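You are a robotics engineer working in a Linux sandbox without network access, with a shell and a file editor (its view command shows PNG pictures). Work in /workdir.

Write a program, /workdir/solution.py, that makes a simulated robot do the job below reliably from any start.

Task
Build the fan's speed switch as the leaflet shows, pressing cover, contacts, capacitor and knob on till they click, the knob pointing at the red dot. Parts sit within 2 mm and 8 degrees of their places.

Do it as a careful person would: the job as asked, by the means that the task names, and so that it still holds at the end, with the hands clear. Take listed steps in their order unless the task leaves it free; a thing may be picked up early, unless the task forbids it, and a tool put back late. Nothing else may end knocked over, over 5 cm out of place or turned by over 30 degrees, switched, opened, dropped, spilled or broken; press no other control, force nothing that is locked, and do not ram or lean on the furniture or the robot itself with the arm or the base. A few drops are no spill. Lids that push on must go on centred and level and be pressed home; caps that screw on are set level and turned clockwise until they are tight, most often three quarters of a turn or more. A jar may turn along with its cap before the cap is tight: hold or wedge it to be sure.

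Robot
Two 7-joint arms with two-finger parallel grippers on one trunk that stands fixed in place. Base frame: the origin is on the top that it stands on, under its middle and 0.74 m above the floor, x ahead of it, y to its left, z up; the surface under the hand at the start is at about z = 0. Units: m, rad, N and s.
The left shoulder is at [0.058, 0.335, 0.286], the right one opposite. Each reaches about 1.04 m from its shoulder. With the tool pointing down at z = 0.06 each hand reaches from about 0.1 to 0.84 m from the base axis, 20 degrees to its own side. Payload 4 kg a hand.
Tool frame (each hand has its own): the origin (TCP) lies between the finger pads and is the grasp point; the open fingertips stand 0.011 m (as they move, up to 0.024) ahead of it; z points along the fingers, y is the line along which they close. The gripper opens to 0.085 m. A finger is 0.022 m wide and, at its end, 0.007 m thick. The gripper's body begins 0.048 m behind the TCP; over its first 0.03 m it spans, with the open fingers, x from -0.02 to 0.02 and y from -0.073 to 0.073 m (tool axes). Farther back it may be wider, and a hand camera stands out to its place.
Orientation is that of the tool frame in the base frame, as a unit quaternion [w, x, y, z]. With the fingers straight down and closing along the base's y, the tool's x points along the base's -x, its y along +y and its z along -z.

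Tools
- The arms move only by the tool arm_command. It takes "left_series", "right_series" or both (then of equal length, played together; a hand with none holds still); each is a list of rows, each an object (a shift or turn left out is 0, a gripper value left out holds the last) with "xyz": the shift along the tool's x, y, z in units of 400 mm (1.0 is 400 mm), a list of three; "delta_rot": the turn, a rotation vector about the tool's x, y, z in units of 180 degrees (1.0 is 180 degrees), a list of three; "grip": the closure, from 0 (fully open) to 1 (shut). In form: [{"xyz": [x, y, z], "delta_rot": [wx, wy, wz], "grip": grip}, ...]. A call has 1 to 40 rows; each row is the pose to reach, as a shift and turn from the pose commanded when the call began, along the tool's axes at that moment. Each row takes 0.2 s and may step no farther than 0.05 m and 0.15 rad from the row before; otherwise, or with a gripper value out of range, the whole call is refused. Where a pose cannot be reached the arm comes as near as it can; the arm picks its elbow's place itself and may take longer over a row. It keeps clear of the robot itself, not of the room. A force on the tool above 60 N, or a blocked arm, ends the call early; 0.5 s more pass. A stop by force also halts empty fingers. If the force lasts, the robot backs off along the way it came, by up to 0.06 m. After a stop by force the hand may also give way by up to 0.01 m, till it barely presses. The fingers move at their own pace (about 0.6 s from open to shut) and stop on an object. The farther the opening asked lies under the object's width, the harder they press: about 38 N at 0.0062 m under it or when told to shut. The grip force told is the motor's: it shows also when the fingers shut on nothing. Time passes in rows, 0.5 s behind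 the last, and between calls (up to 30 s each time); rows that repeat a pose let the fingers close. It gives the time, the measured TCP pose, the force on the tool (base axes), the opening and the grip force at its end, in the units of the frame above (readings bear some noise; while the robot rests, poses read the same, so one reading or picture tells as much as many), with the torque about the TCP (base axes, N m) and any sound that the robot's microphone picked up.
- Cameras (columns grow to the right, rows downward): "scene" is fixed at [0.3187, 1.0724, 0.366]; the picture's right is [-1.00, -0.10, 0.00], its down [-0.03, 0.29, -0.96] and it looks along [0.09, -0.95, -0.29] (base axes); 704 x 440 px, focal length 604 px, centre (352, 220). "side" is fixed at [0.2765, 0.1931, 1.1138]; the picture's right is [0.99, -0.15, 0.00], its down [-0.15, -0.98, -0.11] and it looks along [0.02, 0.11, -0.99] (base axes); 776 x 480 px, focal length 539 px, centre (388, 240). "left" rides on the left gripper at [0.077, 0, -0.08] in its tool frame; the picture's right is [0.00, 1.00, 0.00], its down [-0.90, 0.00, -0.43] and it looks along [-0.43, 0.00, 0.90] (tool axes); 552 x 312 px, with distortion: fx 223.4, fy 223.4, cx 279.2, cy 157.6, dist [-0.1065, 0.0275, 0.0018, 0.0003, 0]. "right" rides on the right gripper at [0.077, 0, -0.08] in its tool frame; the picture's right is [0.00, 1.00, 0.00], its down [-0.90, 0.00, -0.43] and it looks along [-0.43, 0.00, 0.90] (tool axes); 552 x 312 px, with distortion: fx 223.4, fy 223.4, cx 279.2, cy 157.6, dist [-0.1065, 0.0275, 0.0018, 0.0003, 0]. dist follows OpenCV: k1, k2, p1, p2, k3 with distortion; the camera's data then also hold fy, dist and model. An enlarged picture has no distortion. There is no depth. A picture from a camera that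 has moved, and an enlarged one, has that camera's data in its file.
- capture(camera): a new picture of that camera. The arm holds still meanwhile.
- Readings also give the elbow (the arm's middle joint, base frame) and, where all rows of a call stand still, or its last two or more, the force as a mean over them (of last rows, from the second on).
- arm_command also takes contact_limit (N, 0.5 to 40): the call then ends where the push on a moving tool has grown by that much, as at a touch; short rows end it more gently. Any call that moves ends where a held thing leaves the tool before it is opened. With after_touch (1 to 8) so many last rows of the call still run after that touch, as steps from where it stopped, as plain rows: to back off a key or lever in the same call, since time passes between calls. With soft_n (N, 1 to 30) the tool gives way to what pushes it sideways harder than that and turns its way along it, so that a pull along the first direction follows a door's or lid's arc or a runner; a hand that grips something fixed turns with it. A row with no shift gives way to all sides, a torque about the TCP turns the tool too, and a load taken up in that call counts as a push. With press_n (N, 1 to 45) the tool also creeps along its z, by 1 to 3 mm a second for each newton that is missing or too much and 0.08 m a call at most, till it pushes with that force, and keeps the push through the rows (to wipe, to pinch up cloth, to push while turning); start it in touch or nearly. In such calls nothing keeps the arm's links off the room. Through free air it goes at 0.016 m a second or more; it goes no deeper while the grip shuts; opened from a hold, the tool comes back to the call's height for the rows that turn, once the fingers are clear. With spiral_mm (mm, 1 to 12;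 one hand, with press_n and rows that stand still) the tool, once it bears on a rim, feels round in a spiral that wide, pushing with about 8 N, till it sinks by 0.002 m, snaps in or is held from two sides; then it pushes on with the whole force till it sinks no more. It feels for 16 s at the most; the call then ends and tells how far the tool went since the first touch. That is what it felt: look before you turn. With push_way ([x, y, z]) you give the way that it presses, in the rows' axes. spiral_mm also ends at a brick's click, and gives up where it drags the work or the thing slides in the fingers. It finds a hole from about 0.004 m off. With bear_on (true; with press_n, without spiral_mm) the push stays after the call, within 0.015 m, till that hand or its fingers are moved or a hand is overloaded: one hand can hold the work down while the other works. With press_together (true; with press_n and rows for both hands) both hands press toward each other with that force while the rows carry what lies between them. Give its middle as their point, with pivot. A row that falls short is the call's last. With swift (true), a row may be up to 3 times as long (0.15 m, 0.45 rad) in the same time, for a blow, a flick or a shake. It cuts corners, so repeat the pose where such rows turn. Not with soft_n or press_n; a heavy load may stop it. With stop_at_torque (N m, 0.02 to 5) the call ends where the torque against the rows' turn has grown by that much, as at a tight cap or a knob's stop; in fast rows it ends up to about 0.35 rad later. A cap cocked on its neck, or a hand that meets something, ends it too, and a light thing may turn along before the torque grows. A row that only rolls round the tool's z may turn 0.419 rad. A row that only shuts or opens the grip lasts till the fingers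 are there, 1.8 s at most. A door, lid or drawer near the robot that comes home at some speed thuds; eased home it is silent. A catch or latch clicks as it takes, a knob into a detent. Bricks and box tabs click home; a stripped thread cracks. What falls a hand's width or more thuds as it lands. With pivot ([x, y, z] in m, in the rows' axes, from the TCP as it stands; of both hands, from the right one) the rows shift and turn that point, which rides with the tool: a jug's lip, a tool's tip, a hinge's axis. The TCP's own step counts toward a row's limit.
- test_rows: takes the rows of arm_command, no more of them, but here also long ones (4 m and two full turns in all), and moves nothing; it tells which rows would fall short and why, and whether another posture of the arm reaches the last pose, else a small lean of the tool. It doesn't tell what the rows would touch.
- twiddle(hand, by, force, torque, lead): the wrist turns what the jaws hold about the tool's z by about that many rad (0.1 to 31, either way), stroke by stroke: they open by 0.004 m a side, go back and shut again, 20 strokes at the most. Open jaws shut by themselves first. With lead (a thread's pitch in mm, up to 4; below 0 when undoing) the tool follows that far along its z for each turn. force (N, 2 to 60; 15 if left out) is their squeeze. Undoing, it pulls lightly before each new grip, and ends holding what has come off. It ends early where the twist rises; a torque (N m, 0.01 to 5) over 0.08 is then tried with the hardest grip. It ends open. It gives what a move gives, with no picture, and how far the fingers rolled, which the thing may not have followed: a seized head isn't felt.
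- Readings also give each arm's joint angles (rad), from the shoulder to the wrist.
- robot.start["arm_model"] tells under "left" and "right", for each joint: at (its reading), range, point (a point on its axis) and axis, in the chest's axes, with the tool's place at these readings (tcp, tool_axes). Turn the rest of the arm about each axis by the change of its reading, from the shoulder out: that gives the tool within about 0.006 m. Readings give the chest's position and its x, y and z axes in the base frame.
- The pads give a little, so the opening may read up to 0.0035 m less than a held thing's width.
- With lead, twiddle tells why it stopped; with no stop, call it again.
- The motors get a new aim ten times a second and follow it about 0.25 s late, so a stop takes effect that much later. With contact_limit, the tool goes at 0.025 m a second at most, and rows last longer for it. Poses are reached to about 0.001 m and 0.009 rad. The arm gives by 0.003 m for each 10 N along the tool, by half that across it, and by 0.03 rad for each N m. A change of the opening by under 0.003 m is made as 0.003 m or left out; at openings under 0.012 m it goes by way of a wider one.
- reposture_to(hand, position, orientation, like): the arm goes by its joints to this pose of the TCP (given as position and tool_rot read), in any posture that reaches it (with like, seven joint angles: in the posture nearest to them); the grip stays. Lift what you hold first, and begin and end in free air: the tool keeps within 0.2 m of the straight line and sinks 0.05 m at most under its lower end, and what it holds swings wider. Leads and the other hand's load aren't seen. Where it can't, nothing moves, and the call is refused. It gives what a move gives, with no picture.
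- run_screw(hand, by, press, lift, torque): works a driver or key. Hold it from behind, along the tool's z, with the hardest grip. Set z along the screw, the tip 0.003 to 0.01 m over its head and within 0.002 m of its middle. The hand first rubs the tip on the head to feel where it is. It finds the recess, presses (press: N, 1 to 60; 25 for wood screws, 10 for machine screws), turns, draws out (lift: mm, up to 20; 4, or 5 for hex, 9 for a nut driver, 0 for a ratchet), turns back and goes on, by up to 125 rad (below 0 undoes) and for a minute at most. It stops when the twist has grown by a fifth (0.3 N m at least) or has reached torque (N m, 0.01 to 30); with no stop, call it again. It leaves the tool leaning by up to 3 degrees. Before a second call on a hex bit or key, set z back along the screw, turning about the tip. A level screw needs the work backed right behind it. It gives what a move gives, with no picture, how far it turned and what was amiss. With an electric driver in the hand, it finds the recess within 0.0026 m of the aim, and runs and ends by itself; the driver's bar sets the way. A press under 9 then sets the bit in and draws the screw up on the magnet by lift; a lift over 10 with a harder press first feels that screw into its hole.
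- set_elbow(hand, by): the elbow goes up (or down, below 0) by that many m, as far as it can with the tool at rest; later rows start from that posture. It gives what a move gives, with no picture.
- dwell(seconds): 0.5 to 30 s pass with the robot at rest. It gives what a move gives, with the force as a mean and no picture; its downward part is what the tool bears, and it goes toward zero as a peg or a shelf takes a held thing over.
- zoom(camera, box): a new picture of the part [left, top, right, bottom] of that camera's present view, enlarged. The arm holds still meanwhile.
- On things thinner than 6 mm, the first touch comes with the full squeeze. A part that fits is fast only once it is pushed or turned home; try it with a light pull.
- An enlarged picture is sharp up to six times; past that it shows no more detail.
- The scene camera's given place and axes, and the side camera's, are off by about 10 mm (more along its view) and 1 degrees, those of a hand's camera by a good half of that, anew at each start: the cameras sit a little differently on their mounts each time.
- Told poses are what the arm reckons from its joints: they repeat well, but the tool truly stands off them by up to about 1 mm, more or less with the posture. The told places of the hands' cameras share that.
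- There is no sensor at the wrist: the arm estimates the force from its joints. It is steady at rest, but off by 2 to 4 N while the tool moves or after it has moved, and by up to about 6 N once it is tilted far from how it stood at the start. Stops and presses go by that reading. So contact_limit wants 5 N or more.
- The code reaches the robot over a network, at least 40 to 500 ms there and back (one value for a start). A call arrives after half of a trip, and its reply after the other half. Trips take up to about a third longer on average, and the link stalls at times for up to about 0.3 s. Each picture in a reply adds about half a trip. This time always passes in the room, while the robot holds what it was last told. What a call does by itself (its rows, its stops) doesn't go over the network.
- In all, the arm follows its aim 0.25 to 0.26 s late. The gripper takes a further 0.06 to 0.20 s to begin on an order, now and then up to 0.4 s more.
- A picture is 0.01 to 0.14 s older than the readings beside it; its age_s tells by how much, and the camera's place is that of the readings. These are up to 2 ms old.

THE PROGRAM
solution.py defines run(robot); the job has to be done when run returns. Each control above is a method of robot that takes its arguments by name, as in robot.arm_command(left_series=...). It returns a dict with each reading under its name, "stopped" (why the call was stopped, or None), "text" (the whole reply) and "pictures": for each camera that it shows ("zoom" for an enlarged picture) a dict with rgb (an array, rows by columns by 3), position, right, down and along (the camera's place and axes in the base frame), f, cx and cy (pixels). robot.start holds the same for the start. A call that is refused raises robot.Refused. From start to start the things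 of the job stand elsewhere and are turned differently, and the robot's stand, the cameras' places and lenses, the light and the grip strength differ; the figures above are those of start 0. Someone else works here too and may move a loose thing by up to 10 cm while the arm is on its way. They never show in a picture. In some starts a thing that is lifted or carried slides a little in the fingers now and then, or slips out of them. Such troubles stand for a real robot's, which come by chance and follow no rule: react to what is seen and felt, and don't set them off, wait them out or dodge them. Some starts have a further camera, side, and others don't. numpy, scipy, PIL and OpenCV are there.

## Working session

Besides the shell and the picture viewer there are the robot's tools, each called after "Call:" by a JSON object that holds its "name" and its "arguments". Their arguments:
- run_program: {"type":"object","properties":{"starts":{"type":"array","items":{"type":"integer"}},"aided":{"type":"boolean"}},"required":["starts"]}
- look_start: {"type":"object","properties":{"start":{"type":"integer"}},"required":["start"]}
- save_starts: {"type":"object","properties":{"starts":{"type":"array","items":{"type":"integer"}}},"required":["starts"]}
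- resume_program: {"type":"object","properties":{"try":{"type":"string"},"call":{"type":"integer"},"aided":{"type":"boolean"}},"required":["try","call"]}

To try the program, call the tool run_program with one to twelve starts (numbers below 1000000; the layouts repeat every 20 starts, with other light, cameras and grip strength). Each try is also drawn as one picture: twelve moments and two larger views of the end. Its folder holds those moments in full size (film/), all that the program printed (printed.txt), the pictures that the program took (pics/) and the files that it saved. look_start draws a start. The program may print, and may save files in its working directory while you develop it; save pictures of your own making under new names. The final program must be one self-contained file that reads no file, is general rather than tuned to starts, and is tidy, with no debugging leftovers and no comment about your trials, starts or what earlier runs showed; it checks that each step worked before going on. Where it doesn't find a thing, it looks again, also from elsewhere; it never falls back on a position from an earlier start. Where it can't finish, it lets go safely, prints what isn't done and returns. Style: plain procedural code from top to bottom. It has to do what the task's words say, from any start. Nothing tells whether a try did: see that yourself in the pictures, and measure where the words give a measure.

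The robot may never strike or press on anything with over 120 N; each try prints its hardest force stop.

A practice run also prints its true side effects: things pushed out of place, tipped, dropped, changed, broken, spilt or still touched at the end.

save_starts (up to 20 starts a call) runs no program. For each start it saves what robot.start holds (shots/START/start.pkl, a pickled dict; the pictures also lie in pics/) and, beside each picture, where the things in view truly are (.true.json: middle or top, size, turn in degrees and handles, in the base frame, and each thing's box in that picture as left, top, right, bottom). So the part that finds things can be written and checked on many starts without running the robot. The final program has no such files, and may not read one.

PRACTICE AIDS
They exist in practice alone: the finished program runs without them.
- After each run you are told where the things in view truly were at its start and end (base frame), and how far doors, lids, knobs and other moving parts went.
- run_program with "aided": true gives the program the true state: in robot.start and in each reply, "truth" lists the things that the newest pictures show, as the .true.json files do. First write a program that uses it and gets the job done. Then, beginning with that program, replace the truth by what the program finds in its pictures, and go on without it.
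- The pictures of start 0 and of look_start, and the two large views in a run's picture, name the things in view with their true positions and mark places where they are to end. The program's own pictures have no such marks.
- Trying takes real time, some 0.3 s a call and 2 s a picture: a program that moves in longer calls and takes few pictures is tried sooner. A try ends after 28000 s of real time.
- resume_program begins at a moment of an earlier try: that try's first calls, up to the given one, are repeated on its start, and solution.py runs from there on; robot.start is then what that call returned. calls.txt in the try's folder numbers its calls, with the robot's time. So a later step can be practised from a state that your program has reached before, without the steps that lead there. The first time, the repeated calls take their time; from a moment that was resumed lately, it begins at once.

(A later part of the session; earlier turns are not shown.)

Call:
{"name": "run_program", "arguments": {"starts": [460,463,465,466,468,469,470,471,472,473,475,476]}}

```text
start 460: the program ran to its end; ended at 611 s after 358 calls; force stops 0; side effects: none; picture: runs/034_start460/film.png
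truly, at the start (base frame, m): weighted fan foot middle [0.346, 0.22, 0.025], turned -131.0 degrees; key spring middle [0.536, 0.464, 0.011], turned -118.0 degrees; red switch key middle [0.549, 0.357, 0.017], turned -118.0 degrees; key spring middle [0.515, 0.426, 0.011], turned -118.0 degrees; white switch key middle [0.59, 0.435, 0.017], turned -118.0 degrees; key spring middle [0.494, 0.387, 0.011], turned -118.0 degrees; yellow switch key middle [0.528, 0.319, 0.017], turned -118.0 degrees; key spring middle [0.473, 0.348, 0.011], turned -118.0 degrees; blue switch key middle [0.57, 0.396, 0.017], turned -118.0 degrees; latch bar middle [0.622, 0.343, 0.012], turned -118.0 degrees; contact block middle [0.211, 0.115, 0.016], turned -135.0 degrees; contact block middle [0.172, 0.076, 0.016], turned -135.0 degrees; contact block middle [0.132, 0.036, 0.016], turned -135.0 degrees; switch cover middle [0.265, -0.018, 0.014], turned -135.0 degrees; capacitor middle [0.243, 0.067, 0.019], turned -135.0 degrees; timer knob middle [0.18, 0.005, 0.013], turned -135.0 degrees
truly, at the end (base frame, m): weighted fan foot middle [0.346, 0.22, 0.025], turned -131.0 degrees; key spring middle [0.304, 0.239, 0.031], turned -98.0 degrees; red switch key middle [0.338, 0.278, 0.05], turned -131.0 degrees; key spring middle [0.287, 0.219, 0.031], turned -64.0 degrees; white switch key middle [0.321, 0.259, 0.05], turned -131.0 degrees; key spring middle [0.321, 0.259, 0.031], turned -64.0 degrees; yellow switch key middle [0.304, 0.239, 0.05], turned -131.0 degrees; key spring middle [0.338, 0.279, 0.031], turned -67.0 degrees; blue switch key middle [0.287, 0.219, 0.05], turned -131.0 degrees; latch bar middle [0.331, 0.233, 0.032], turned -131.0 degrees; contact block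 middle [0.364, 0.222, 0.036], turned -131.0 degrees; contact block middle [0.33, 0.183, 0.036], turned -131.0 degrees; contact block middle [0.347, 0.202, 0.036], turned -131.0 degrees; switch cover middle [0.319, 0.244, 0.034], turned -131.0 degrees; capacitor middle [0.42, 0.23, 0.038], turned -130.0 degrees; timer knob middle [0.348, 0.142, 0.034], turned -131.0 degrees
Trying again: the knob is not where it was.
The speed switch is built.

start 463: the program ran to its end; ended at 557 s after 363 calls; force stops 0; side effects: none; picture: runs/034_start463/film.png
truly, at the start (base frame, m): weighted fan foot middle [0.357, 0.211, 0.025], turned -137.0 degrees; key spring middle [0.586, 0.448, 0.011], turned -138.0 degrees; red switch key middle [0.562, 0.343, 0.017], turned -138.0 degrees; key spring middle [0.553, 0.418, 0.011], turned -138.0 degrees; white switch key middle [0.627, 0.402, 0.017], turned -138.0 degrees; key spring middle [0.52, 0.389, 0.011], turned -138.0 degrees; yellow switch key middle [0.529, 0.313, 0.017], turned -138.0 degrees; key spring middle [0.488, 0.359, 0.011], turned -138.0 degrees; blue switch key middle [0.595, 0.372, 0.017], turned -138.0 degrees; latch bar middle [0.627, 0.304, 0.012], turned -138.0 degrees; contact block middle [0.225, 0.1, 0.016], turned -136.0 degrees; contact block middle [0.185, 0.061, 0.016], turned -136.0 degrees; contact block middle [0.145, 0.022, 0.016], turned -136.0 degrees; switch cover middle [0.278, -0.033, 0.014], turned -136.0 degrees; capacitor middle [0.256, 0.052, 0.019], turned -136.0 degrees; timer knob middle [0.193, -0.01, 0.013], turned -136.0 degrees
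truly, at the end (base frame, m): weighted fan foot middle [0.357, 0.21, 0.025], turned -137.0 degrees; key spring middle [0.299, 0.216, 0.031], turned -97.0 degrees; red switch key middle [0.355, 0.269, 0.05], turned -137.0 degrees; key spring middle [0.337, 0.252, 0.031], turned -95.0 degrees; white switch key middle [0.336, 0.252, 0.05], turned -137.0 degrees; key spring middle [0.318, 0.233, 0.031], turned -95.0 degrees; yellow switch key middle [0.317, 0.234, 0.05], turned -136.0 degrees; key spring middle [0.355, 0.27, 0.031], turned -91.0 degrees; blue switch key middle [0.298, 0.216, 0.05], turned -136.0 degrees; latch bar middle [0.344, 0.225, 0.032], turned -137.0 degrees; contact block middle [0.337, 0.175, 0.036], turned -137.0 degrees; contact block middle [0.356, 0.193, 0.036], turned -137.0 degrees; contact block middle [0.375, 0.211, 0.036], turned -137.0 degrees; switch cover middle [0.332, 0.237, 0.034], turned -137.0 degrees; capacitor middle [0.432, 0.213, 0.039], turned -137.0 degrees; timer knob middle [0.351, 0.133, 0.034], turned -130.0 degrees
Trying again: the cover is not where it was.
The speed switch is built.

start 465: the program ran to its end; ended at 534 s after 371 calls; force stops 0; side effects: none; picture: runs/034_start465/film.png
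truly, at the start (base frame, m): weighted fan foot middle [0.393, 0.215, 0.025], turned -133.0 degrees; key spring middle [0.558, 0.462, 0.011], turned -135.0 degrees; red switch key middle [0.539, 0.356, 0.017], turned -135.0 degrees; key spring middle [0.527, 0.431, 0.011], turned -135.0 degrees; white switch key middle [0.602, 0.418, 0.017], turned -135.0 degrees; key spring middle [0.496, 0.4, 0.011], turned -135.0 degrees; yellow switch key middle [0.508, 0.325, 0.017], turned -135.0 degrees; key spring middle [0.464, 0.369, 0.011], turned -135.0 degrees; blue switch key middle [0.57, 0.387, 0.017], turned -135.0 degrees; latch bar middle [0.606, 0.321, 0.012], turned -135.0 degrees; contact block middle [0.229, 0.11, 0.016], turned -135.0 degrees; contact block middle [0.19, 0.07, 0.016], turned -135.0 degrees; contact block middle [0.151, 0.03, 0.016], turned -135.0 degrees; switch cover middle [0.284, -0.023, 0.014], turned -135.0 degrees; capacitor middle [0.261, 0.062, 0.019], turned -135.0 degrees; timer knob middle [0.199, -0.001, 0.013], turned -135.0 degrees
truly, at the end (base frame, m): weighted fan foot middle [0.393, 0.215, 0.025], turned -133.0 degrees; key spring middle [0.388, 0.274, 0.031], turned -92.0 degrees; red switch key middle [0.387, 0.274, 0.05], turned -133.0 degrees; key spring middle [0.37, 0.255, 0.031], turned -89.0 degrees; white switch key middle [0.37, 0.254, 0.05], turned -133.0 degrees; key spring middle [0.334, 0.217, 0.031], turned -92.0 degrees; yellow switch key middle [0.352, 0.236, 0.05], turned -133.0 degrees; key spring middle [0.352, 0.236, 0.031], turned -88.0 degrees; blue switch key middle [0.334, 0.217, 0.05], turned -134.0 degrees; latch bar middle [0.378, 0.229, 0.032], turned -133.0 degrees; contact block middle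 [0.392, 0.197, 0.036], turned -134.0 degrees; contact block middle [0.375, 0.178, 0.036], turned -133.0 degrees; contact block middle [0.41, 0.216, 0.036], turned -133.0 degrees; switch cover middle [0.366, 0.24, 0.034], turned -133.0 degrees; capacitor middle [0.467, 0.222, 0.038], turned -133.0 degrees; timer knob middle [0.391, 0.137, 0.034], turned -133.0 degrees
Trying again: the capacitor is not where it was.
The speed switch is built.

start 466: the program ran to its end; ended at 551 s after 343 calls; force stops 0; side effects: none; picture: runs/034_start466/film.png
truly, at the start (base frame, m): weighted fan foot middle [0.401, 0.2, 0.025], turned -140.0 degrees; key spring middle [0.551, 0.469, 0.011], turned -132.0 degrees; red switch key middle [0.538, 0.363, 0.017], turned -132.0 degrees; key spring middle [0.521, 0.437, 0.011], turned -132.0 degrees; white switch key middle [0.597, 0.428, 0.017], turned -132.0 degrees; key spring middle [0.492, 0.404, 0.011], turned -132.0 degrees; yellow switch key middle [0.508, 0.33, 0.017], turned -132.0 degrees; key spring middle [0.462, 0.372, 0.011], turned -132.0 degrees; blue switch key middle [0.567, 0.395, 0.017], turned -132.0 degrees; latch bar middle [0.606, 0.33, 0.012], turned -132.0 degrees; contact block middle [0.205, 0.147, 0.016], turned -133.0 degrees; contact block middle [0.167, 0.106, 0.016], turned -133.0 degrees; contact block middle [0.128, 0.065, 0.016], turned -133.0 degrees; switch cover middle [0.263, 0.016, 0.014], turned -133.0 degrees; capacitor middle [0.238, 0.1, 0.019], turned -133.0 degrees; timer knob middle [0.178, 0.035, 0.013], turned -133.0 degrees
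truly, at the end (base frame, m): weighted fan foot middle [0.401, 0.2, 0.025], turned -140.0 degrees; key spring middle [0.344, 0.209, 0.031], turned -123.0 degrees; red switch key middle [0.403, 0.259, 0.05], turned -140.0 degrees; key spring middle [0.363, 0.226, 0.031], turned -88.0 degrees; white switch key middle [0.383, 0.242, 0.05], turned -140.0 degrees; key spring middle [0.383, 0.243, 0.031], turned -91.0 degrees; yellow switch key middle [0.363, 0.226, 0.05], turned -140.0 degrees; key spring middle [0.403, 0.259, 0.031], turned -89.0 degrees; blue switch key middle [0.343, 0.209, 0.05], turned -141.0 degrees; latch bar middle [0.389, 0.215, 0.032], turned -140.0 degrees; contact block middle [0.379, 0.166, 0.036], turned -140.0 degrees; contact block middle [0.419, 0.2, 0.036], turned -140.0 degrees; contact block middle [0.4, 0.183, 0.036], turned -139.0 degrees; switch cover middle [0.378, 0.228, 0.034], turned -140.0 degrees; capacitor middle [0.476, 0.198, 0.039], turned -140.0 degrees; timer knob middle [0.391, 0.123, 0.034], turned -140.0 degrees
The speed switch is built.

start 468: the program ran to its end; ended at 571 s after 339 calls; force stops 0; side effects: none; picture: runs/034_start468/film.png
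truly, at the start (base frame, m): weighted fan foot middle [0.379, 0.209, 0.025], turned -148.0 degrees; key spring middle [0.548, 0.474, 0.011], turned -136.0 degrees; red switch key middle [0.528, 0.368, 0.017], turned -136.0 degrees; key spring middle [0.516, 0.444, 0.011], turned -136.0 degrees; white switch key middle [0.591, 0.43, 0.017], turned -136.0 degrees; key spring middle [0.485, 0.413, 0.011], turned -136.0 degrees; yellow switch key middle [0.496, 0.338, 0.017], turned -136.0 degrees; key spring middle [0.453, 0.382, 0.011], turned -136.0 degrees; blue switch key middle [0.559, 0.399, 0.017], turned -136.0 degrees; latch bar middle [0.594, 0.332, 0.012], turned -136.0 degrees; contact block middle [0.206, 0.122, 0.016], turned -135.0 degrees; contact block middle [0.167, 0.082, 0.016], turned -135.0 degrees; contact block middle [0.127, 0.043, 0.016], turned -135.0 degrees; switch cover middle [0.26, -0.01, 0.014], turned -135.0 degrees; capacitor middle [0.237, 0.074, 0.019], turned -135.0 degrees; timer knob middle [0.176, 0.012, 0.013], turned -135.0 degrees
truly, at the end (base frame, m): weighted fan foot middle [0.379, 0.209, 0.025], turned -148.0 degrees; key spring middle [0.324, 0.225, 0.031], turned -139.0 degrees; red switch key middle [0.389, 0.266, 0.05], turned -148.0 degrees; key spring middle [0.346, 0.239, 0.031], turned -105.0 degrees; white switch key middle [0.367, 0.253, 0.05], turned -148.0 degrees; key spring middle [0.367, 0.252, 0.031], turned -105.0 degrees; yellow switch key middle [0.345, 0.239, 0.05], turned -148.0 degrees; key spring middle [0.389, 0.266, 0.031], turned -109.0 degrees; blue switch key middle [0.323, 0.225, 0.05], turned -148.0 degrees; latch bar middle [0.369, 0.225, 0.032], turned -148.0 degrees; contact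 block middle [0.353, 0.178, 0.036], turned -148.0 degrees; contact block middle [0.397, 0.205, 0.036], turned -147.0 degrees; contact block middle [0.375, 0.191, 0.036], turned -148.0 degrees; switch cover middle [0.36, 0.239, 0.034], turned -148.0 degrees; capacitor middle [0.454, 0.196, 0.039], turned -148.0 degrees; timer knob middle [0.358, 0.134, 0.034], turned -148.0 degrees
The speed switch is built.

start 469: the program ran to its end; ended at 479 s after 349 calls; force stops 0; side effects: none; picture: runs/034_start469/film.png
truly, at the start (base frame, m): weighted fan foot middle [0.374, 0.223, 0.025], turned -126.0 degrees; key spring middle [0.567, 0.462, 0.011], turned -135.0 degrees; red switch key middle [0.548, 0.356, 0.017], turned -135.0 degrees; key spring middle [0.535, 0.431, 0.011], turned -135.0 degrees; white switch key middle [0.61, 0.417, 0.017], turned -135.0 degrees; key spring middle [0.504, 0.4, 0.011], turned -135.0 degrees; yellow switch key middle [0.516, 0.325, 0.017], turned -135.0 degrees; key spring middle [0.473, 0.369, 0.011], turned -135.0 degrees; blue switch key middle [0.579, 0.386, 0.017], turned -135.0 degrees; latch bar middle [0.614, 0.32, 0.012], turned -135.0 degrees; contact block middle [0.213, 0.125, 0.016], turned -139.0 degrees; contact block middle [0.171, 0.088, 0.016], turned -139.0 degrees; contact block middle [0.129, 0.052, 0.016], turned -139.0 degrees; switch cover middle [0.258, -0.011, 0.014], turned -139.0 degrees; capacitor middle [0.241, 0.075, 0.019], turned -139.0 degrees; timer knob middle [0.175, 0.017, 0.013], turned -139.0 degrees
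truly, at the end (base frame, m): weighted fan foot middle [0.374, 0.223, 0.025], turned -126.0 degrees; key spring middle [0.331, 0.238, 0.031], turned -83.0 degrees; red switch key middle [0.361, 0.28, 0.05], turned -126.0 degrees; key spring middle [0.315, 0.217, 0.031], turned -84.0 degrees; white switch key middle [0.346, 0.259, 0.05], turned -125.0 degrees; key spring middle [0.361, 0.28, 0.031], turned -78.0 degrees; yellow switch key middle [0.33, 0.237, 0.05], turned -126.0 degrees; key spring middle [0.345, 0.259, 0.031], turned -84.0 degrees; blue switch key middle [0.315, 0.217, 0.05], turned -125.0 degrees; latch bar middle [0.358, 0.234, 0.032], turned -126.0 degrees; contact block middle [0.361, 0.184, 0.036], turned -126.0 degrees; contact block middle [0.391, 0.226, 0.036], turned -125.0 degrees; contact block middle [0.376, 0.205, 0.036], turned -126.0 degrees; switch cover middle [0.344, 0.244, 0.034], turned -125.0 degrees; capacitor middle [0.447, 0.239, 0.039], turned -125.0 degrees; timer knob middle [0.382, 0.145, 0.034], turned -126.0 degrees
The speed switch is built.

start 470: the program ran to its end; ended at 518 s after 360 calls; force stops 0; side effects: none; picture: runs/034_start470/film.png
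truly, at the start (base frame, m): weighted fan foot middle [0.364, 0.243, 0.025], turned -133.0 degrees; key spring middle [0.551, 0.478, 0.011], turned -136.0 degrees; red switch key middle [0.53, 0.372, 0.017], turned -136.0 degrees; key spring middle [0.519, 0.447, 0.011], turned -136.0 degrees; white switch key middle [0.594, 0.433, 0.017], turned -136.0 degrees; key spring middle [0.487, 0.417, 0.011], turned -136.0 degrees; yellow switch key middle [0.498, 0.342, 0.017], turned -136.0 degrees; key spring middle [0.456, 0.386, 0.011], turned -136.0 degrees; blue switch key middle [0.562, 0.402, 0.017], turned -136.0 degrees; latch bar middle [0.596, 0.335, 0.012], turned -136.0 degrees; contact block middle [0.229, 0.137, 0.016], turned -141.0 degrees; contact block middle [0.185, 0.101, 0.016], turned -141.0 degrees; contact block middle [0.141, 0.066, 0.016], turned -141.0 degrees; switch cover middle [0.268, -0.001, 0.014], turned -141.0 degrees; capacitor middle [0.254, 0.085, 0.019], turned -141.0 degrees; timer knob middle [0.186, 0.03, 0.013], turned -141.0 degrees
truly, at the end (base frame, m): weighted fan foot middle [0.364, 0.243, 0.025], turned -132.0 degrees; key spring middle [0.305, 0.243, 0.031], turned -118.0 degrees; red switch key middle [0.358, 0.301, 0.05], turned -133.0 degrees; key spring middle [0.34, 0.282, 0.031], turned -91.0 degrees; white switch key middle [0.34, 0.282, 0.05], turned -132.0 degrees; key spring middle [0.358, 0.301, 0.031], turned -94.0 degrees; yellow switch key middle [0.323, 0.263, 0.05], turned -133.0 degrees; key spring middle [0.323, 0.262, 0.031], turned -92.0 degrees; blue switch key middle [0.305, 0.243, 0.05], turned -132.0 degrees; latch bar middle [0.35, 0.256, 0.032], turned -132.0 degrees; contact block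 middle [0.347, 0.206, 0.036], turned -133.0 degrees; contact block middle [0.364, 0.225, 0.036], turned -133.0 degrees; contact block middle [0.382, 0.244, 0.036], turned -131.0 degrees; switch cover middle [0.337, 0.267, 0.034], turned -132.0 degrees; capacitor middle [0.439, 0.251, 0.039], turned -133.0 degrees; timer knob middle [0.363, 0.165, 0.034], turned -132.0 degrees
Trying again: the latch bar is not where it was.
The speed switch is built.

start 471: the program ran to its end; ended at 594 s after 350 calls; force stops 0; side effects: none; picture: runs/034_start471/film.png
truly, at the start (base frame, m): weighted fan foot middle [0.368, 0.207, 0.025], turned -141.0 degrees; key spring middle [0.544, 0.466, 0.011], turned -134.0 degrees; red switch key middle [0.528, 0.36, 0.017], turned -134.0 degrees; key spring middle [0.514, 0.434, 0.011], turned -134.0 degrees; white switch key middle [0.589, 0.423, 0.017], turned -134.0 degrees; key spring middle [0.483, 0.403, 0.011], turned -134.0 degrees; yellow switch key middle [0.497, 0.328, 0.017], turned -134.0 degrees; key spring middle [0.453, 0.371, 0.011], turned -134.0 degrees; blue switch key middle [0.558, 0.391, 0.017], turned -134.0 degrees; latch bar middle [0.595, 0.326, 0.012], turned -134.0 degrees; contact block middle [0.211, 0.115, 0.016], turned -135.0 degrees; contact block middle [0.172, 0.076, 0.016], turned -135.0 degrees; contact block middle [0.132, 0.036, 0.016], turned -135.0 degrees; switch cover middle [0.265, -0.018, 0.014], turned -135.0 degrees; capacitor middle [0.243, 0.067, 0.019], turned -135.0 degrees; timer knob middle [0.18, 0.005, 0.013], turned -135.0 degrees
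truly, at the end (base frame, m): weighted fan foot middle [0.368, 0.207, 0.025], turned -141.0 degrees; key spring middle [0.311, 0.217, 0.031], turned -123.0 degrees; red switch key middle [0.371, 0.266, 0.05], turned -141.0 degrees; key spring middle [0.33, 0.232, 0.031], turned -97.0 degrees; white switch key middle [0.351, 0.249, 0.05], turned -141.0 degrees; key spring middle [0.35, 0.249, 0.031], turned -95.0 degrees; yellow switch key middle [0.331, 0.233, 0.05], turned -141.0 degrees; key spring middle [0.37, 0.266, 0.031], turned -94.0 degrees; blue switch key middle [0.311, 0.216, 0.05], turned -142.0 degrees; latch bar middle [0.356, 0.222, 0.032], turned -141.0 degrees; contact block middle [0.366, 0.189, 0.036], turned -141.0 degrees; contact block middle [0.386, 0.206, 0.036], turned -140.0 degrees; contact block middle [0.346, 0.173, 0.036], turned -141.0 degrees; switch cover middle [0.346, 0.235, 0.034], turned -141.0 degrees; capacitor middle [0.443, 0.204, 0.039], turned -140.0 degrees; timer knob middle [0.357, 0.13, 0.034], turned -141.0 degrees
The speed switch is built.

start 472: the program ran to its end; ended at 490 s after 346 calls; force stops 0; side effects: none; picture: runs/034_start472/film.png
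truly, at the start (base frame, m): weighted fan foot middle [0.371, 0.202, 0.025], turned -134.0 degrees; key spring middle [0.554, 0.449, 0.011], turned -131.0 degrees; red switch key middle [0.542, 0.341, 0.017], turned -131.0 degrees; key spring middle [0.525, 0.415, 0.011], turned -131.0 degrees; white switch key middle [0.6, 0.408, 0.017], turned -131.0 degrees; key spring middle [0.496, 0.382, 0.011], turned -131.0 degrees; yellow switch key middle [0.514, 0.308, 0.017], turned -131.0 degrees; key spring middle [0.467, 0.349, 0.011], turned -131.0 degrees; blue switch key middle [0.571, 0.375, 0.017], turned -131.0 degrees; latch bar middle [0.611, 0.311, 0.012], turned -131.0 degrees; contact block middle [0.221, 0.102, 0.016], turned -132.0 degrees; contact block middle [0.184, 0.061, 0.016], turned -132.0 degrees; contact block middle [0.146, 0.019, 0.016], turned -132.0 degrees; switch cover middle [0.282, -0.027, 0.014], turned -132.0 degrees; capacitor middle [0.255, 0.056, 0.019], turned -132.0 degrees; timer knob middle [0.196, -0.009, 0.013], turned -132.0 degrees
truly, at the end (base frame, m): weighted fan foot middle [0.371, 0.201, 0.025], turned -134.0 degrees; key spring middle [0.349, 0.241, 0.031], turned -86.0 degrees; red switch key middle [0.367, 0.26, 0.05], turned -134.0 degrees; key spring middle [0.367, 0.26, 0.031], turned -88.0 degrees; white switch key middle [0.349, 0.241, 0.05], turned -134.0 degrees; key spring middle [0.33, 0.223, 0.031], turned -83.0 degrees; yellow switch key middle [0.33, 0.223, 0.05], turned -135.0 degrees; key spring middle [0.312, 0.205, 0.031], turned -83.0 degrees; blue switch key middle [0.312, 0.204, 0.05], turned -135.0 degrees; latch bar middle [0.356, 0.215, 0.032], turned -134.0 degrees; contact block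 middle [0.388, 0.202, 0.036], turned -135.0 degrees; contact block middle [0.37, 0.184, 0.036], turned -135.0 degrees; contact block middle [0.352, 0.165, 0.036], turned -133.0 degrees; switch cover middle [0.345, 0.227, 0.034], turned -134.0 degrees; capacitor middle [0.446, 0.207, 0.039], turned -134.0 degrees; timer knob middle [0.367, 0.124, 0.034], turned -134.0 degrees
The speed switch is built.

start 473: the program ran to its end; ended at 603 s after 381 calls; force stops 0; side effects: none; picture: runs/034_start473/film.png
truly, at the start (base frame, m): weighted fan foot middle [0.36, 0.236, 0.025], turned -142.0 degrees; key spring middle [0.556, 0.465, 0.011], turned -131.0 degrees; red switch key middle [0.545, 0.358, 0.017], turned -131.0 degrees; key spring middle [0.527, 0.432, 0.011], turned -131.0 degrees; white switch key middle [0.602, 0.424, 0.017], turned -131.0 degrees; key spring middle [0.498, 0.399, 0.011], turned -131.0 degrees; yellow switch key middle [0.516, 0.325, 0.017], turned -131.0 degrees; key spring middle [0.469, 0.365, 0.011], turned -131.0 degrees; blue switch key middle [0.574, 0.391, 0.017], turned -131.0 degrees; latch bar middle [0.614, 0.327, 0.012], turned -131.0 degrees; contact block middle [0.198, 0.128, 0.016], turned -134.0 degrees; contact block middle [0.159, 0.088, 0.016], turned -134.0 degrees; contact block middle [0.12, 0.047, 0.016], turned -134.0 degrees; switch cover middle [0.254, -0.004, 0.014], turned -134.0 degrees; capacitor middle [0.23, 0.08, 0.019], turned -134.0 degrees; timer knob middle [0.169, 0.017, 0.013], turned -134.0 degrees
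truly, at the end (base frame, m): weighted fan foot middle [0.36, 0.236, 0.025], turned -142.0 degrees; key spring middle [0.363, 0.295, 0.031], turned -122.0 degrees; red switch key middle [0.364, 0.295, 0.05], turned -142.0 degrees; key spring middle [0.343, 0.279, 0.031], turned -98.0 degrees; white switch key middle [0.343, 0.279, 0.05], turned -142.0 degrees; key spring middle [0.323, 0.263, 0.031], turned -90.0 degrees; yellow switch key middle [0.323, 0.262, 0.05], turned -142.0 degrees; key spring middle [0.303, 0.247, 0.031], turned -98.0 degrees; blue switch key middle [0.302, 0.246, 0.05], turned -142.0 degrees; latch bar middle [0.348, 0.252, 0.032], turned -142.0 degrees; contact block middle [0.336, 0.202, 0.036], turned -143.0 degrees; contact block middle [0.377, 0.235, 0.036], turned -144.0 degrees; contact block middle [0.357, 0.218, 0.036], turned -142.0 degrees; switch cover middle [0.338, 0.264, 0.034], turned -142.0 degrees; capacitor middle [0.435, 0.231, 0.039], turned -143.0 degrees; timer knob middle [0.346, 0.159, 0.034], turned -142.0 degrees
Trying again: the spring is not where it was.
The speed switch is built.

start 475: the program ran to its end; ended at 567 s after 341 calls; force stops 0; side effects: none; picture: runs/034_start475/film.png
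truly, at the start (base frame, m): weighted fan foot middle [0.358, 0.215, 0.025], turned -136.0 degrees; key spring middle [0.549, 0.464, 0.011], turned -138.0 degrees; red switch key middle [0.526, 0.359, 0.017], turned -138.0 degrees; key spring middle [0.516, 0.434, 0.011], turned -138.0 degrees; white switch key middle [0.591, 0.418, 0.017], turned -138.0 degrees; key spring middle [0.484, 0.405, 0.011], turned -138.0 degrees; yellow switch key middle [0.493, 0.329, 0.017], turned -138.0 degrees; key spring middle [0.451, 0.375, 0.011], turned -138.0 degrees; blue switch key middle [0.558, 0.388, 0.017], turned -138.0 degrees; latch bar middle [0.59, 0.32, 0.012], turned -138.0 degrees; contact block middle [0.231, 0.102, 0.016], turned -137.0 degrees; contact block middle [0.19, 0.064, 0.016], turned -137.0 degrees; contact block middle [0.149, 0.026, 0.016], turned -137.0 degrees; switch cover middle [0.28, -0.033, 0.014], turned -137.0 degrees; capacitor middle [0.26, 0.053, 0.019], turned -137.0 degrees; timer knob middle [0.196, -0.007, 0.013], turned -137.0 degrees
truly, at the end (base frame, m): weighted fan foot middle [0.358, 0.215, 0.025], turned -136.0 degrees; key spring middle [0.299, 0.221, 0.031], turned -123.0 degrees; red switch key middle [0.355, 0.274, 0.05], turned -136.0 degrees; key spring middle [0.355, 0.274, 0.031], turned -102.0 degrees; white switch key middle [0.336, 0.256, 0.05], turned -136.0 degrees; key spring middle [0.318, 0.238, 0.031], turned -97.0 degrees; yellow switch key middle [0.318, 0.238, 0.05], turned -136.0 degrees; key spring middle [0.337, 0.256, 0.031], turned -91.0 degrees; blue switch key middle [0.299, 0.22, 0.05], turned -137.0 degrees; latch bar middle [0.344, 0.23, 0.032], turned -136.0 degrees; contact block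 middle [0.338, 0.18, 0.036], turned -136.0 degrees; contact block middle [0.375, 0.216, 0.036], turned -137.0 degrees; contact block middle [0.356, 0.198, 0.036], turned -136.0 degrees; switch cover middle [0.333, 0.241, 0.034], turned -136.0 degrees; capacitor middle [0.433, 0.218, 0.038], turned -136.0 degrees; timer knob middle [0.352, 0.138, 0.034], turned -126.0 degrees
The speed switch is built.

start 476: the program ran to its end; ended at 595 s after 365 calls; force stops 0; side effects: none; picture: runs/034_start476/film.png
truly, at the start (base frame, m): weighted fan foot middle [0.385, 0.19, 0.025], turned -130.0 degrees; key spring middle [0.565, 0.451, 0.011], turned -131.0 degrees; red switch key middle [0.554, 0.344, 0.017], turned -131.0 degrees; key spring middle [0.536, 0.418, 0.011], turned -131.0 degrees; white switch key middle [0.612, 0.41, 0.017], turned -131.0 degrees; key spring middle [0.507, 0.385, 0.011], turned -131.0 degrees; yellow switch key middle [0.525, 0.311, 0.017], turned -131.0 degrees; key spring middle [0.478, 0.351, 0.011], turned -131.0 degrees; blue switch key middle [0.583, 0.377, 0.017], turned -131.0 degrees; latch bar middle [0.623, 0.313, 0.012], turned -131.0 degrees; contact block middle [0.191, 0.128, 0.016], turned -133.0 degrees; contact block middle [0.153, 0.087, 0.016], turned -133.0 degrees; contact block middle [0.115, 0.046, 0.016], turned -133.0 degrees; switch cover middle [0.25, -0.002, 0.014], turned -133.0 degrees; capacitor middle [0.224, 0.082, 0.019], turned -133.0 degrees; timer knob middle [0.164, 0.017, 0.013], turned -133.0 degrees
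truly, at the end (base frame, m): weighted fan foot middle [0.385, 0.19, 0.025], turned -130.0 degrees; key spring middle [0.326, 0.189, 0.031], turned -80.0 degrees; red switch key middle [0.376, 0.248, 0.05], turned -130.0 degrees; key spring middle [0.343, 0.208, 0.031], turned -85.0 degrees; white switch key middle [0.359, 0.228, 0.05], turned -131.0 degrees; key spring middle [0.377, 0.249, 0.031], turned -79.0 degrees; yellow switch key middle [0.342, 0.209, 0.05], turned -130.0 degrees; key spring middle [0.359, 0.228, 0.031], turned -51.0 degrees; blue switch key middle [0.326, 0.189, 0.05], turned -130.0 degrees; latch bar middle [0.369, 0.203, 0.032], turned -130.0 degrees; contact block middle [0.402, 0.192, 0.036], turned -131.0 degrees; contact block middle [0.369, 0.153, 0.036], turned -131.0 degrees; contact block middle [0.385, 0.172, 0.036], turned -131.0 degrees; switch cover middle [0.357, 0.213, 0.034], turned -130.0 degrees; capacitor middle [0.459, 0.201, 0.039], turned -129.0 degrees; timer knob middle [0.387, 0.112, 0.034], turned -130.0 degrees
Trying again: the spring is not where it was.
The speed switch is built.
```

```bash
cd /workdir; ls; ls dev; wc -l src/*; cat dev/tr.sh; cat dev/res.sh; cat dev/b.sh; cat dev/debug.py; ls runs 2>/dev/null | tail -30
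```

```text
dev
pics
runs
shots
solution.py
src
start0
__pycache__
b.sh
b1.sh
boot.py
bx.sh
cal0.npy
cal1.npy
debug.py
exp.py
exp_head.py
fit_finger.py
fit_foot.py
fit_foot2.py
fit_key.py
fit_parts.py
footfit.pkl
geo.py
kin_test.py
lib.py
logm.py
m.png
m2.png
mont.py
outs.py
ov.py
probe.py
res.sh
res421.sh
scenes0.png
scenes1.png
show.py
src_before_029
stage1.py
stage2.py
sub.py
t_bal.py
t_disc.py
t_disc2.py
t_find.py
t_gain.py
t_geo.py
t_h459.py
t_held.py
t_held2.py
t_mount.py
t_out.py
t_reach.py
t_rough.py
t_rough2.py
t_side.py
t_sits.py
t_swing.py
tint.py
tr.sh
truths.py
x_lib0.py
xl.py
   78 src/p10_base.py
   72 src/p20_mesh.py
   91 src/p30_parts.py
  142 src/p40_fit.py
   60 src/p45_search.py
   91 src/p47_colour.py
  302 src/p50_arm.py
   76 src/p55_cameras.py
  106 src/p60_room.py
  172 src/p70_foot.py
   87 src/p75_find.py
   60 src/p80_loose.py
  118 src/p85_pick.py
  161 src/p90_fit.py
   81 src/p95_run.py
 1697 total
#!/bin/bash
# tr.sh run [from] [to] : compact trace
f=$(ls -d /workdir/runs/$1*/ | head -1)trace.txt
if [ -n "$2" ]; then awk -v a="===== $2 " -v b="===== ${3:-$(($2+1))} " 'index($0,a)==1{p=1} index($0,b)==1{p=0} p' $f; else cat $f; fi | sed -E 's/ el \[[^]]*\] [0-9.]+ q7 [-0-9.]+//; s/ +/ /g; s/\[ /[/g; s/ \]/]/g; s/stopped in row ([0-9]+) \([a-z]+ hand\): the force on the tool changed by as much[^]]*/TOUCH row \1/; s/\{.contact_limit.: ([0-9]+)\}/cl\1/'
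#!/bin/bash
# res.sh rundir step : build for resume, print call
cd /workdir; dev/b.sh; sed -i "s/    to_do = list(STEPS)/    to_do = STEPS[len(now['placed']):]/" solution.py; echo "RESUME='/workdir/runs/$1/state$2.pkl'" >> solution.py; grep "===== $2 " runs/$1/trace.txt
#!/bin/bash
cd /workdir; cat src/p*.py $@ dev/debug.py > solution.py; python -c "import ast;ast.parse(open('solution.py').read())"


# ======== development logging
import pickle, time as _time, traceback
LOG=[]
def log(*a):
    with open('trace.txt','a') as f: print(*a,file=f)
np.set_printoptions(suppress=True,linewidth=220,precision=3)
def mm(v): return np.round(np.asarray(v)*1e3,1)
def keep(view,shape=None,T=None,q=0,others=(),tag='',**k):
    v={a:b for a,b in view.items() if a not in('tones','rgb','fingers')}; v['jpg']=cv2.imencode('.webp',view['rgb'],[cv2.IMWRITE_WEBP_QUALITY,96])[1]; v['opening']=opening(now['hand']) if now.get('hand') else 0
    name=lambda s:next((n for n,K in KINDS.items() if K['shape'] is s),'FITTINGS' if s is FITTINGS else 'FOOT' if s is FOOT else None)
    LOG.append(dict(view=v,shape=(name(shape) or 'FOOT') if shape is not None else None,T=T,q=q,others=[(name(s),P) for s,P in others if name(s)],tag=tag,truth=now.get('truth'),**k)); return len(LOG)-1
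def caller(n=2):
    import sys
    return sys._getframe(n).f_code.co_name
_send=send
def send(hand,poses,gap=None,touching=False,**o):
    s=_send(hand,poses,gap,touching,**o); r=now['reading']; o.pop('push_way',0)
    log('    send',hand[0],caller(3),len(poses),'' if gap is None else 'gap %.4f'%gap,o or '','to',mm(poses[-1][:3,3]),'err',mm(tool_pose(hand)[:3,3]-poses[-1][:3,3]),'F',r[hand+'_ft_force'],'op',r[hand+'_opening'],'el',np.round(r[hand+'_elbow'],3),'%.2f'%elbow_aside(hand),'q7',r[hand+'_joint angles'][6],[l[:170] for l in r['text'].split('\n') if not l.startswith(('left','right','chest','time'))] or '','t',r['time'])
    return s
_locate=locate
def locate(view,shape,guesses,shifts,step,spread,others=(),**k):
    t=_time.time(); T,q=_locate(view,shape,guesses,shifts,step,spread,others,**k)
    if caller() not in QUIET:
        i=keep(view,shape,T,q,others,caller(),guess=guesses[0]); log('  locate#%d'%i,caller(),LOG[i]['shape'],'q %.2f'%q,'d',mm(difference(guesses[0],T)),'%.1fs'%(_time.time()-t))
    return T,q
QUIET=('parts_in','fit_patch')
_mosaic=mosaic
def mosaic(hand,centre,half):
    v=_mosaic(hand,centre,half); log('  mosaic#%d'%keep(v,tag='mosaic',foot=now['foot'],bench=now['bench'],placed=list(now['placed'])),mm(centre)); return v
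_solve=solve_mount
_lsq=least_squares
def least_squares(*a,**k):
    f=_lsq(*a,**k); log('  rms %.2f'%np.sqrt(np.mean(f.fun[6:]**2)),mm(f.x)); return f
def solve_mount(hand,s):
    r=_solve(hand,s); log('  mount',hand,len(s),r,'foot',mm(now['foot'][:3,3]),round(np.degrees(yaw_of(now['foot'])),2)); return r
_hold_in=hold_in
def hold_in(view,kind,hold,gap):
    T,q=_hold_in(view,kind,hold,gap); log('  locate#%d hold_in q %.2f'%(keep(view,KINDS[kind]['shape'],T,q,(),'sight_held',guess=view['tool']@hold),q)); return T,q
_reach=reachable
def reachable(hand,*g):
    r=_reach(hand,*g)
    if not r: log('  unreachable',hand,caller(),[(np.round(T[:3,3]*1e3).astype(int).tolist(),round(np.degrees(heading_of(T))),np.round(lean_of(T),2).tolist()) for T in g],now.get('why','')[28:125])
    return r
_parts_in=parts_in
def parts_in(view):
    t=_time.time(); r=_parts_in(view); log('  parts',[(p['kind'],mm(p['pose'][:3,3]).tolist(),round(np.degrees(yaw_of(p['pose']))),round(float(p['score']),2)) for p in r],'%.1fs'%(_time.time()-t))
    log('  odd truth',[(t['name'],t['centre'],t['foot_top_z'],t['yaw'],t['tilt']) for t in now.get('truth') or [] if t['tilt']>3 and 'leaf' not in t['name']]); return r
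_choose=choose
def choose(*a):
    t=_time.time(); o=_choose(*a); log('  choose',caller(),o['hand'],'cost %.1f gap %.0f'%(o['cost'],o.get('gap',0)*1e3),'lean',np.round(lean_of(o['poses'][0]),2),'rolls',np.round([wrist_roll(o['hand'],T) for T in o['poses']],2),'%.1fs'%(_time.time()-t)); return o
_do=do_step
def do_step(step):
    log('=====',len(now['placed']),step['kind'],'t',now['reading']['time'],'call',CALLS[0])
    pickle.dump({k:({a:b for a,b in v.items() if a!='pictures'} if k=='reading' else v) for k,v in now.items() if k!='robot'},open('state%d.pkl'%len(now['placed']),'wb'))
    return _do(step)
CALLS=[0]
RESUME=None
_begin,_set_out=begin,set_out
def begin(robot):
    if not RESUME: return _begin(robot)
    now.clear(); now.update(pickle.load(open(RESUME,'rb')),robot=robot)
    if 'calibrated' not in now:
        now['calibrated']=set(now['mount'])
        for h in HANDS: now['mount'].setdefault(h,pose((0.077, 0, -0.0802), turn((0, -0.4448, 0)) @ turn((0, 0, np.pi / 2))))
def set_out(robot):
    if not RESUME: _set_out(robot)
_ft=find_trays
def find_trays(h):
    a=yaw_of(now['bench']); _ft(h); log('  trays',np.round(now['trays'],3)[:,:2].tolist(),'bench %.0f -> %.0f'%(np.degrees(a),np.degrees(yaw_of(now['bench']))))
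_dot=find_red_dot
def find_red_dot(s):
    a=_dot(s); log('  dot %.1f'%np.degrees(a)); return a
_out=is_guided
def is_guided(hand,step):
    h=_out(hand,step); log('  out',mm(difference(now['foot']@seat_of(step),tool_pose(hand)@now['held']['hold'])),h,now['snapped']); return h
def true_of(kind,near):
    c=[t for t in now.get('truth') or [] if kind.split()[0] in t['name']]
    return min(c,key=lambda t:np.linalg.norm(t['centre']-near)) if c else None
_held=sight_held
def sight_held(hand):
    H=now['held']['hold']; kind=now['held']['kind']
    try: _held(hand)
    finally:
        c=apply(tool_pose(hand)@H,(0,0,KINDS[kind]['size'][2]/2*MM)); t=true_of(kind,c)
        log('  hold',mm(now['held']['hold'][:3,3]-H[:3,3]),mm(turn_of(now['held']['hold']@inverse(H))),*(('TRUE',mm(tool_pose(hand)[:3,:3].T@(t['centre']-c)),t['tilt']) if t else ()))
_sits=sits_right
def sits_right(hand,step,h):
    r=_sits(hand,step,h); S=now['foot']@seat_of(step); t=true_of(step['kind'],S[:3,3]); log('  sits',r,*(('TRUE',mm(S[:3,:3].T@(t['centre']-S[:3,3])),t['foot_top_z'],t['tilt']) if t else ())); return r
class Spy:
    def __init__(s,r): s.r=r; s.start=dict(r.start,pictures={k:v for k,v in r.start['pictures'].items() if k!='side'}); s.Refused=r.Refused
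    def __getattr__(s,n):
        f=getattr(s.r,n)
        def g(**k):
            CALLS[0]+=1
            try: x=f(**k)
            except s.r.Refused as e: log('  REFUSED',n,e); raise
            if n=='test_rows': now['why']=x['text'][:170]
            if n in('reposture_to','set_elbow'): log('  ',n,k.get('by',''),x[k['hand']+'_joint angles'],x[k['hand']+'_elbow'],x['stopped'],x['time'])
            if 'truth' in x and n in('zoom','capture'): now['truth']=x['truth']
            if n in('zoom','capture','test_rows') and 'heard' in x['text']: log('  HEARD in',n,[l for l in x['text'].split('\n') if 'heard' in l])
            return x
        return g
_Trouble=Trouble
class Trouble(_Trouble):
    def __init__(s,*a): super().__init__(*a); log('!!! TROUBLE',caller(),*a)
_run=run
def run(robot):
    t=_time.time()
    try: _run(Spy(robot))
    except Exception: log(traceback.format_exc()); raise
    finally:
        pickle.dump(LOG,open('log.pkl','wb')); log('real %.0f s'%(_time.time()-t))
028_start458
028_start459
030_start441
031_start441
031_start445
031_start446
031_start459
032_start441
033_start445
033_start446
033_start459
033_start461
033_start462
033_start464
033_start467
033_start474
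033_start477
033_start478
034_start460
034_start463
034_start465
034_start466
034_start468
034_start469
034_start470
034_start471
034_start472
034_start473
034_start475
034_start476
```

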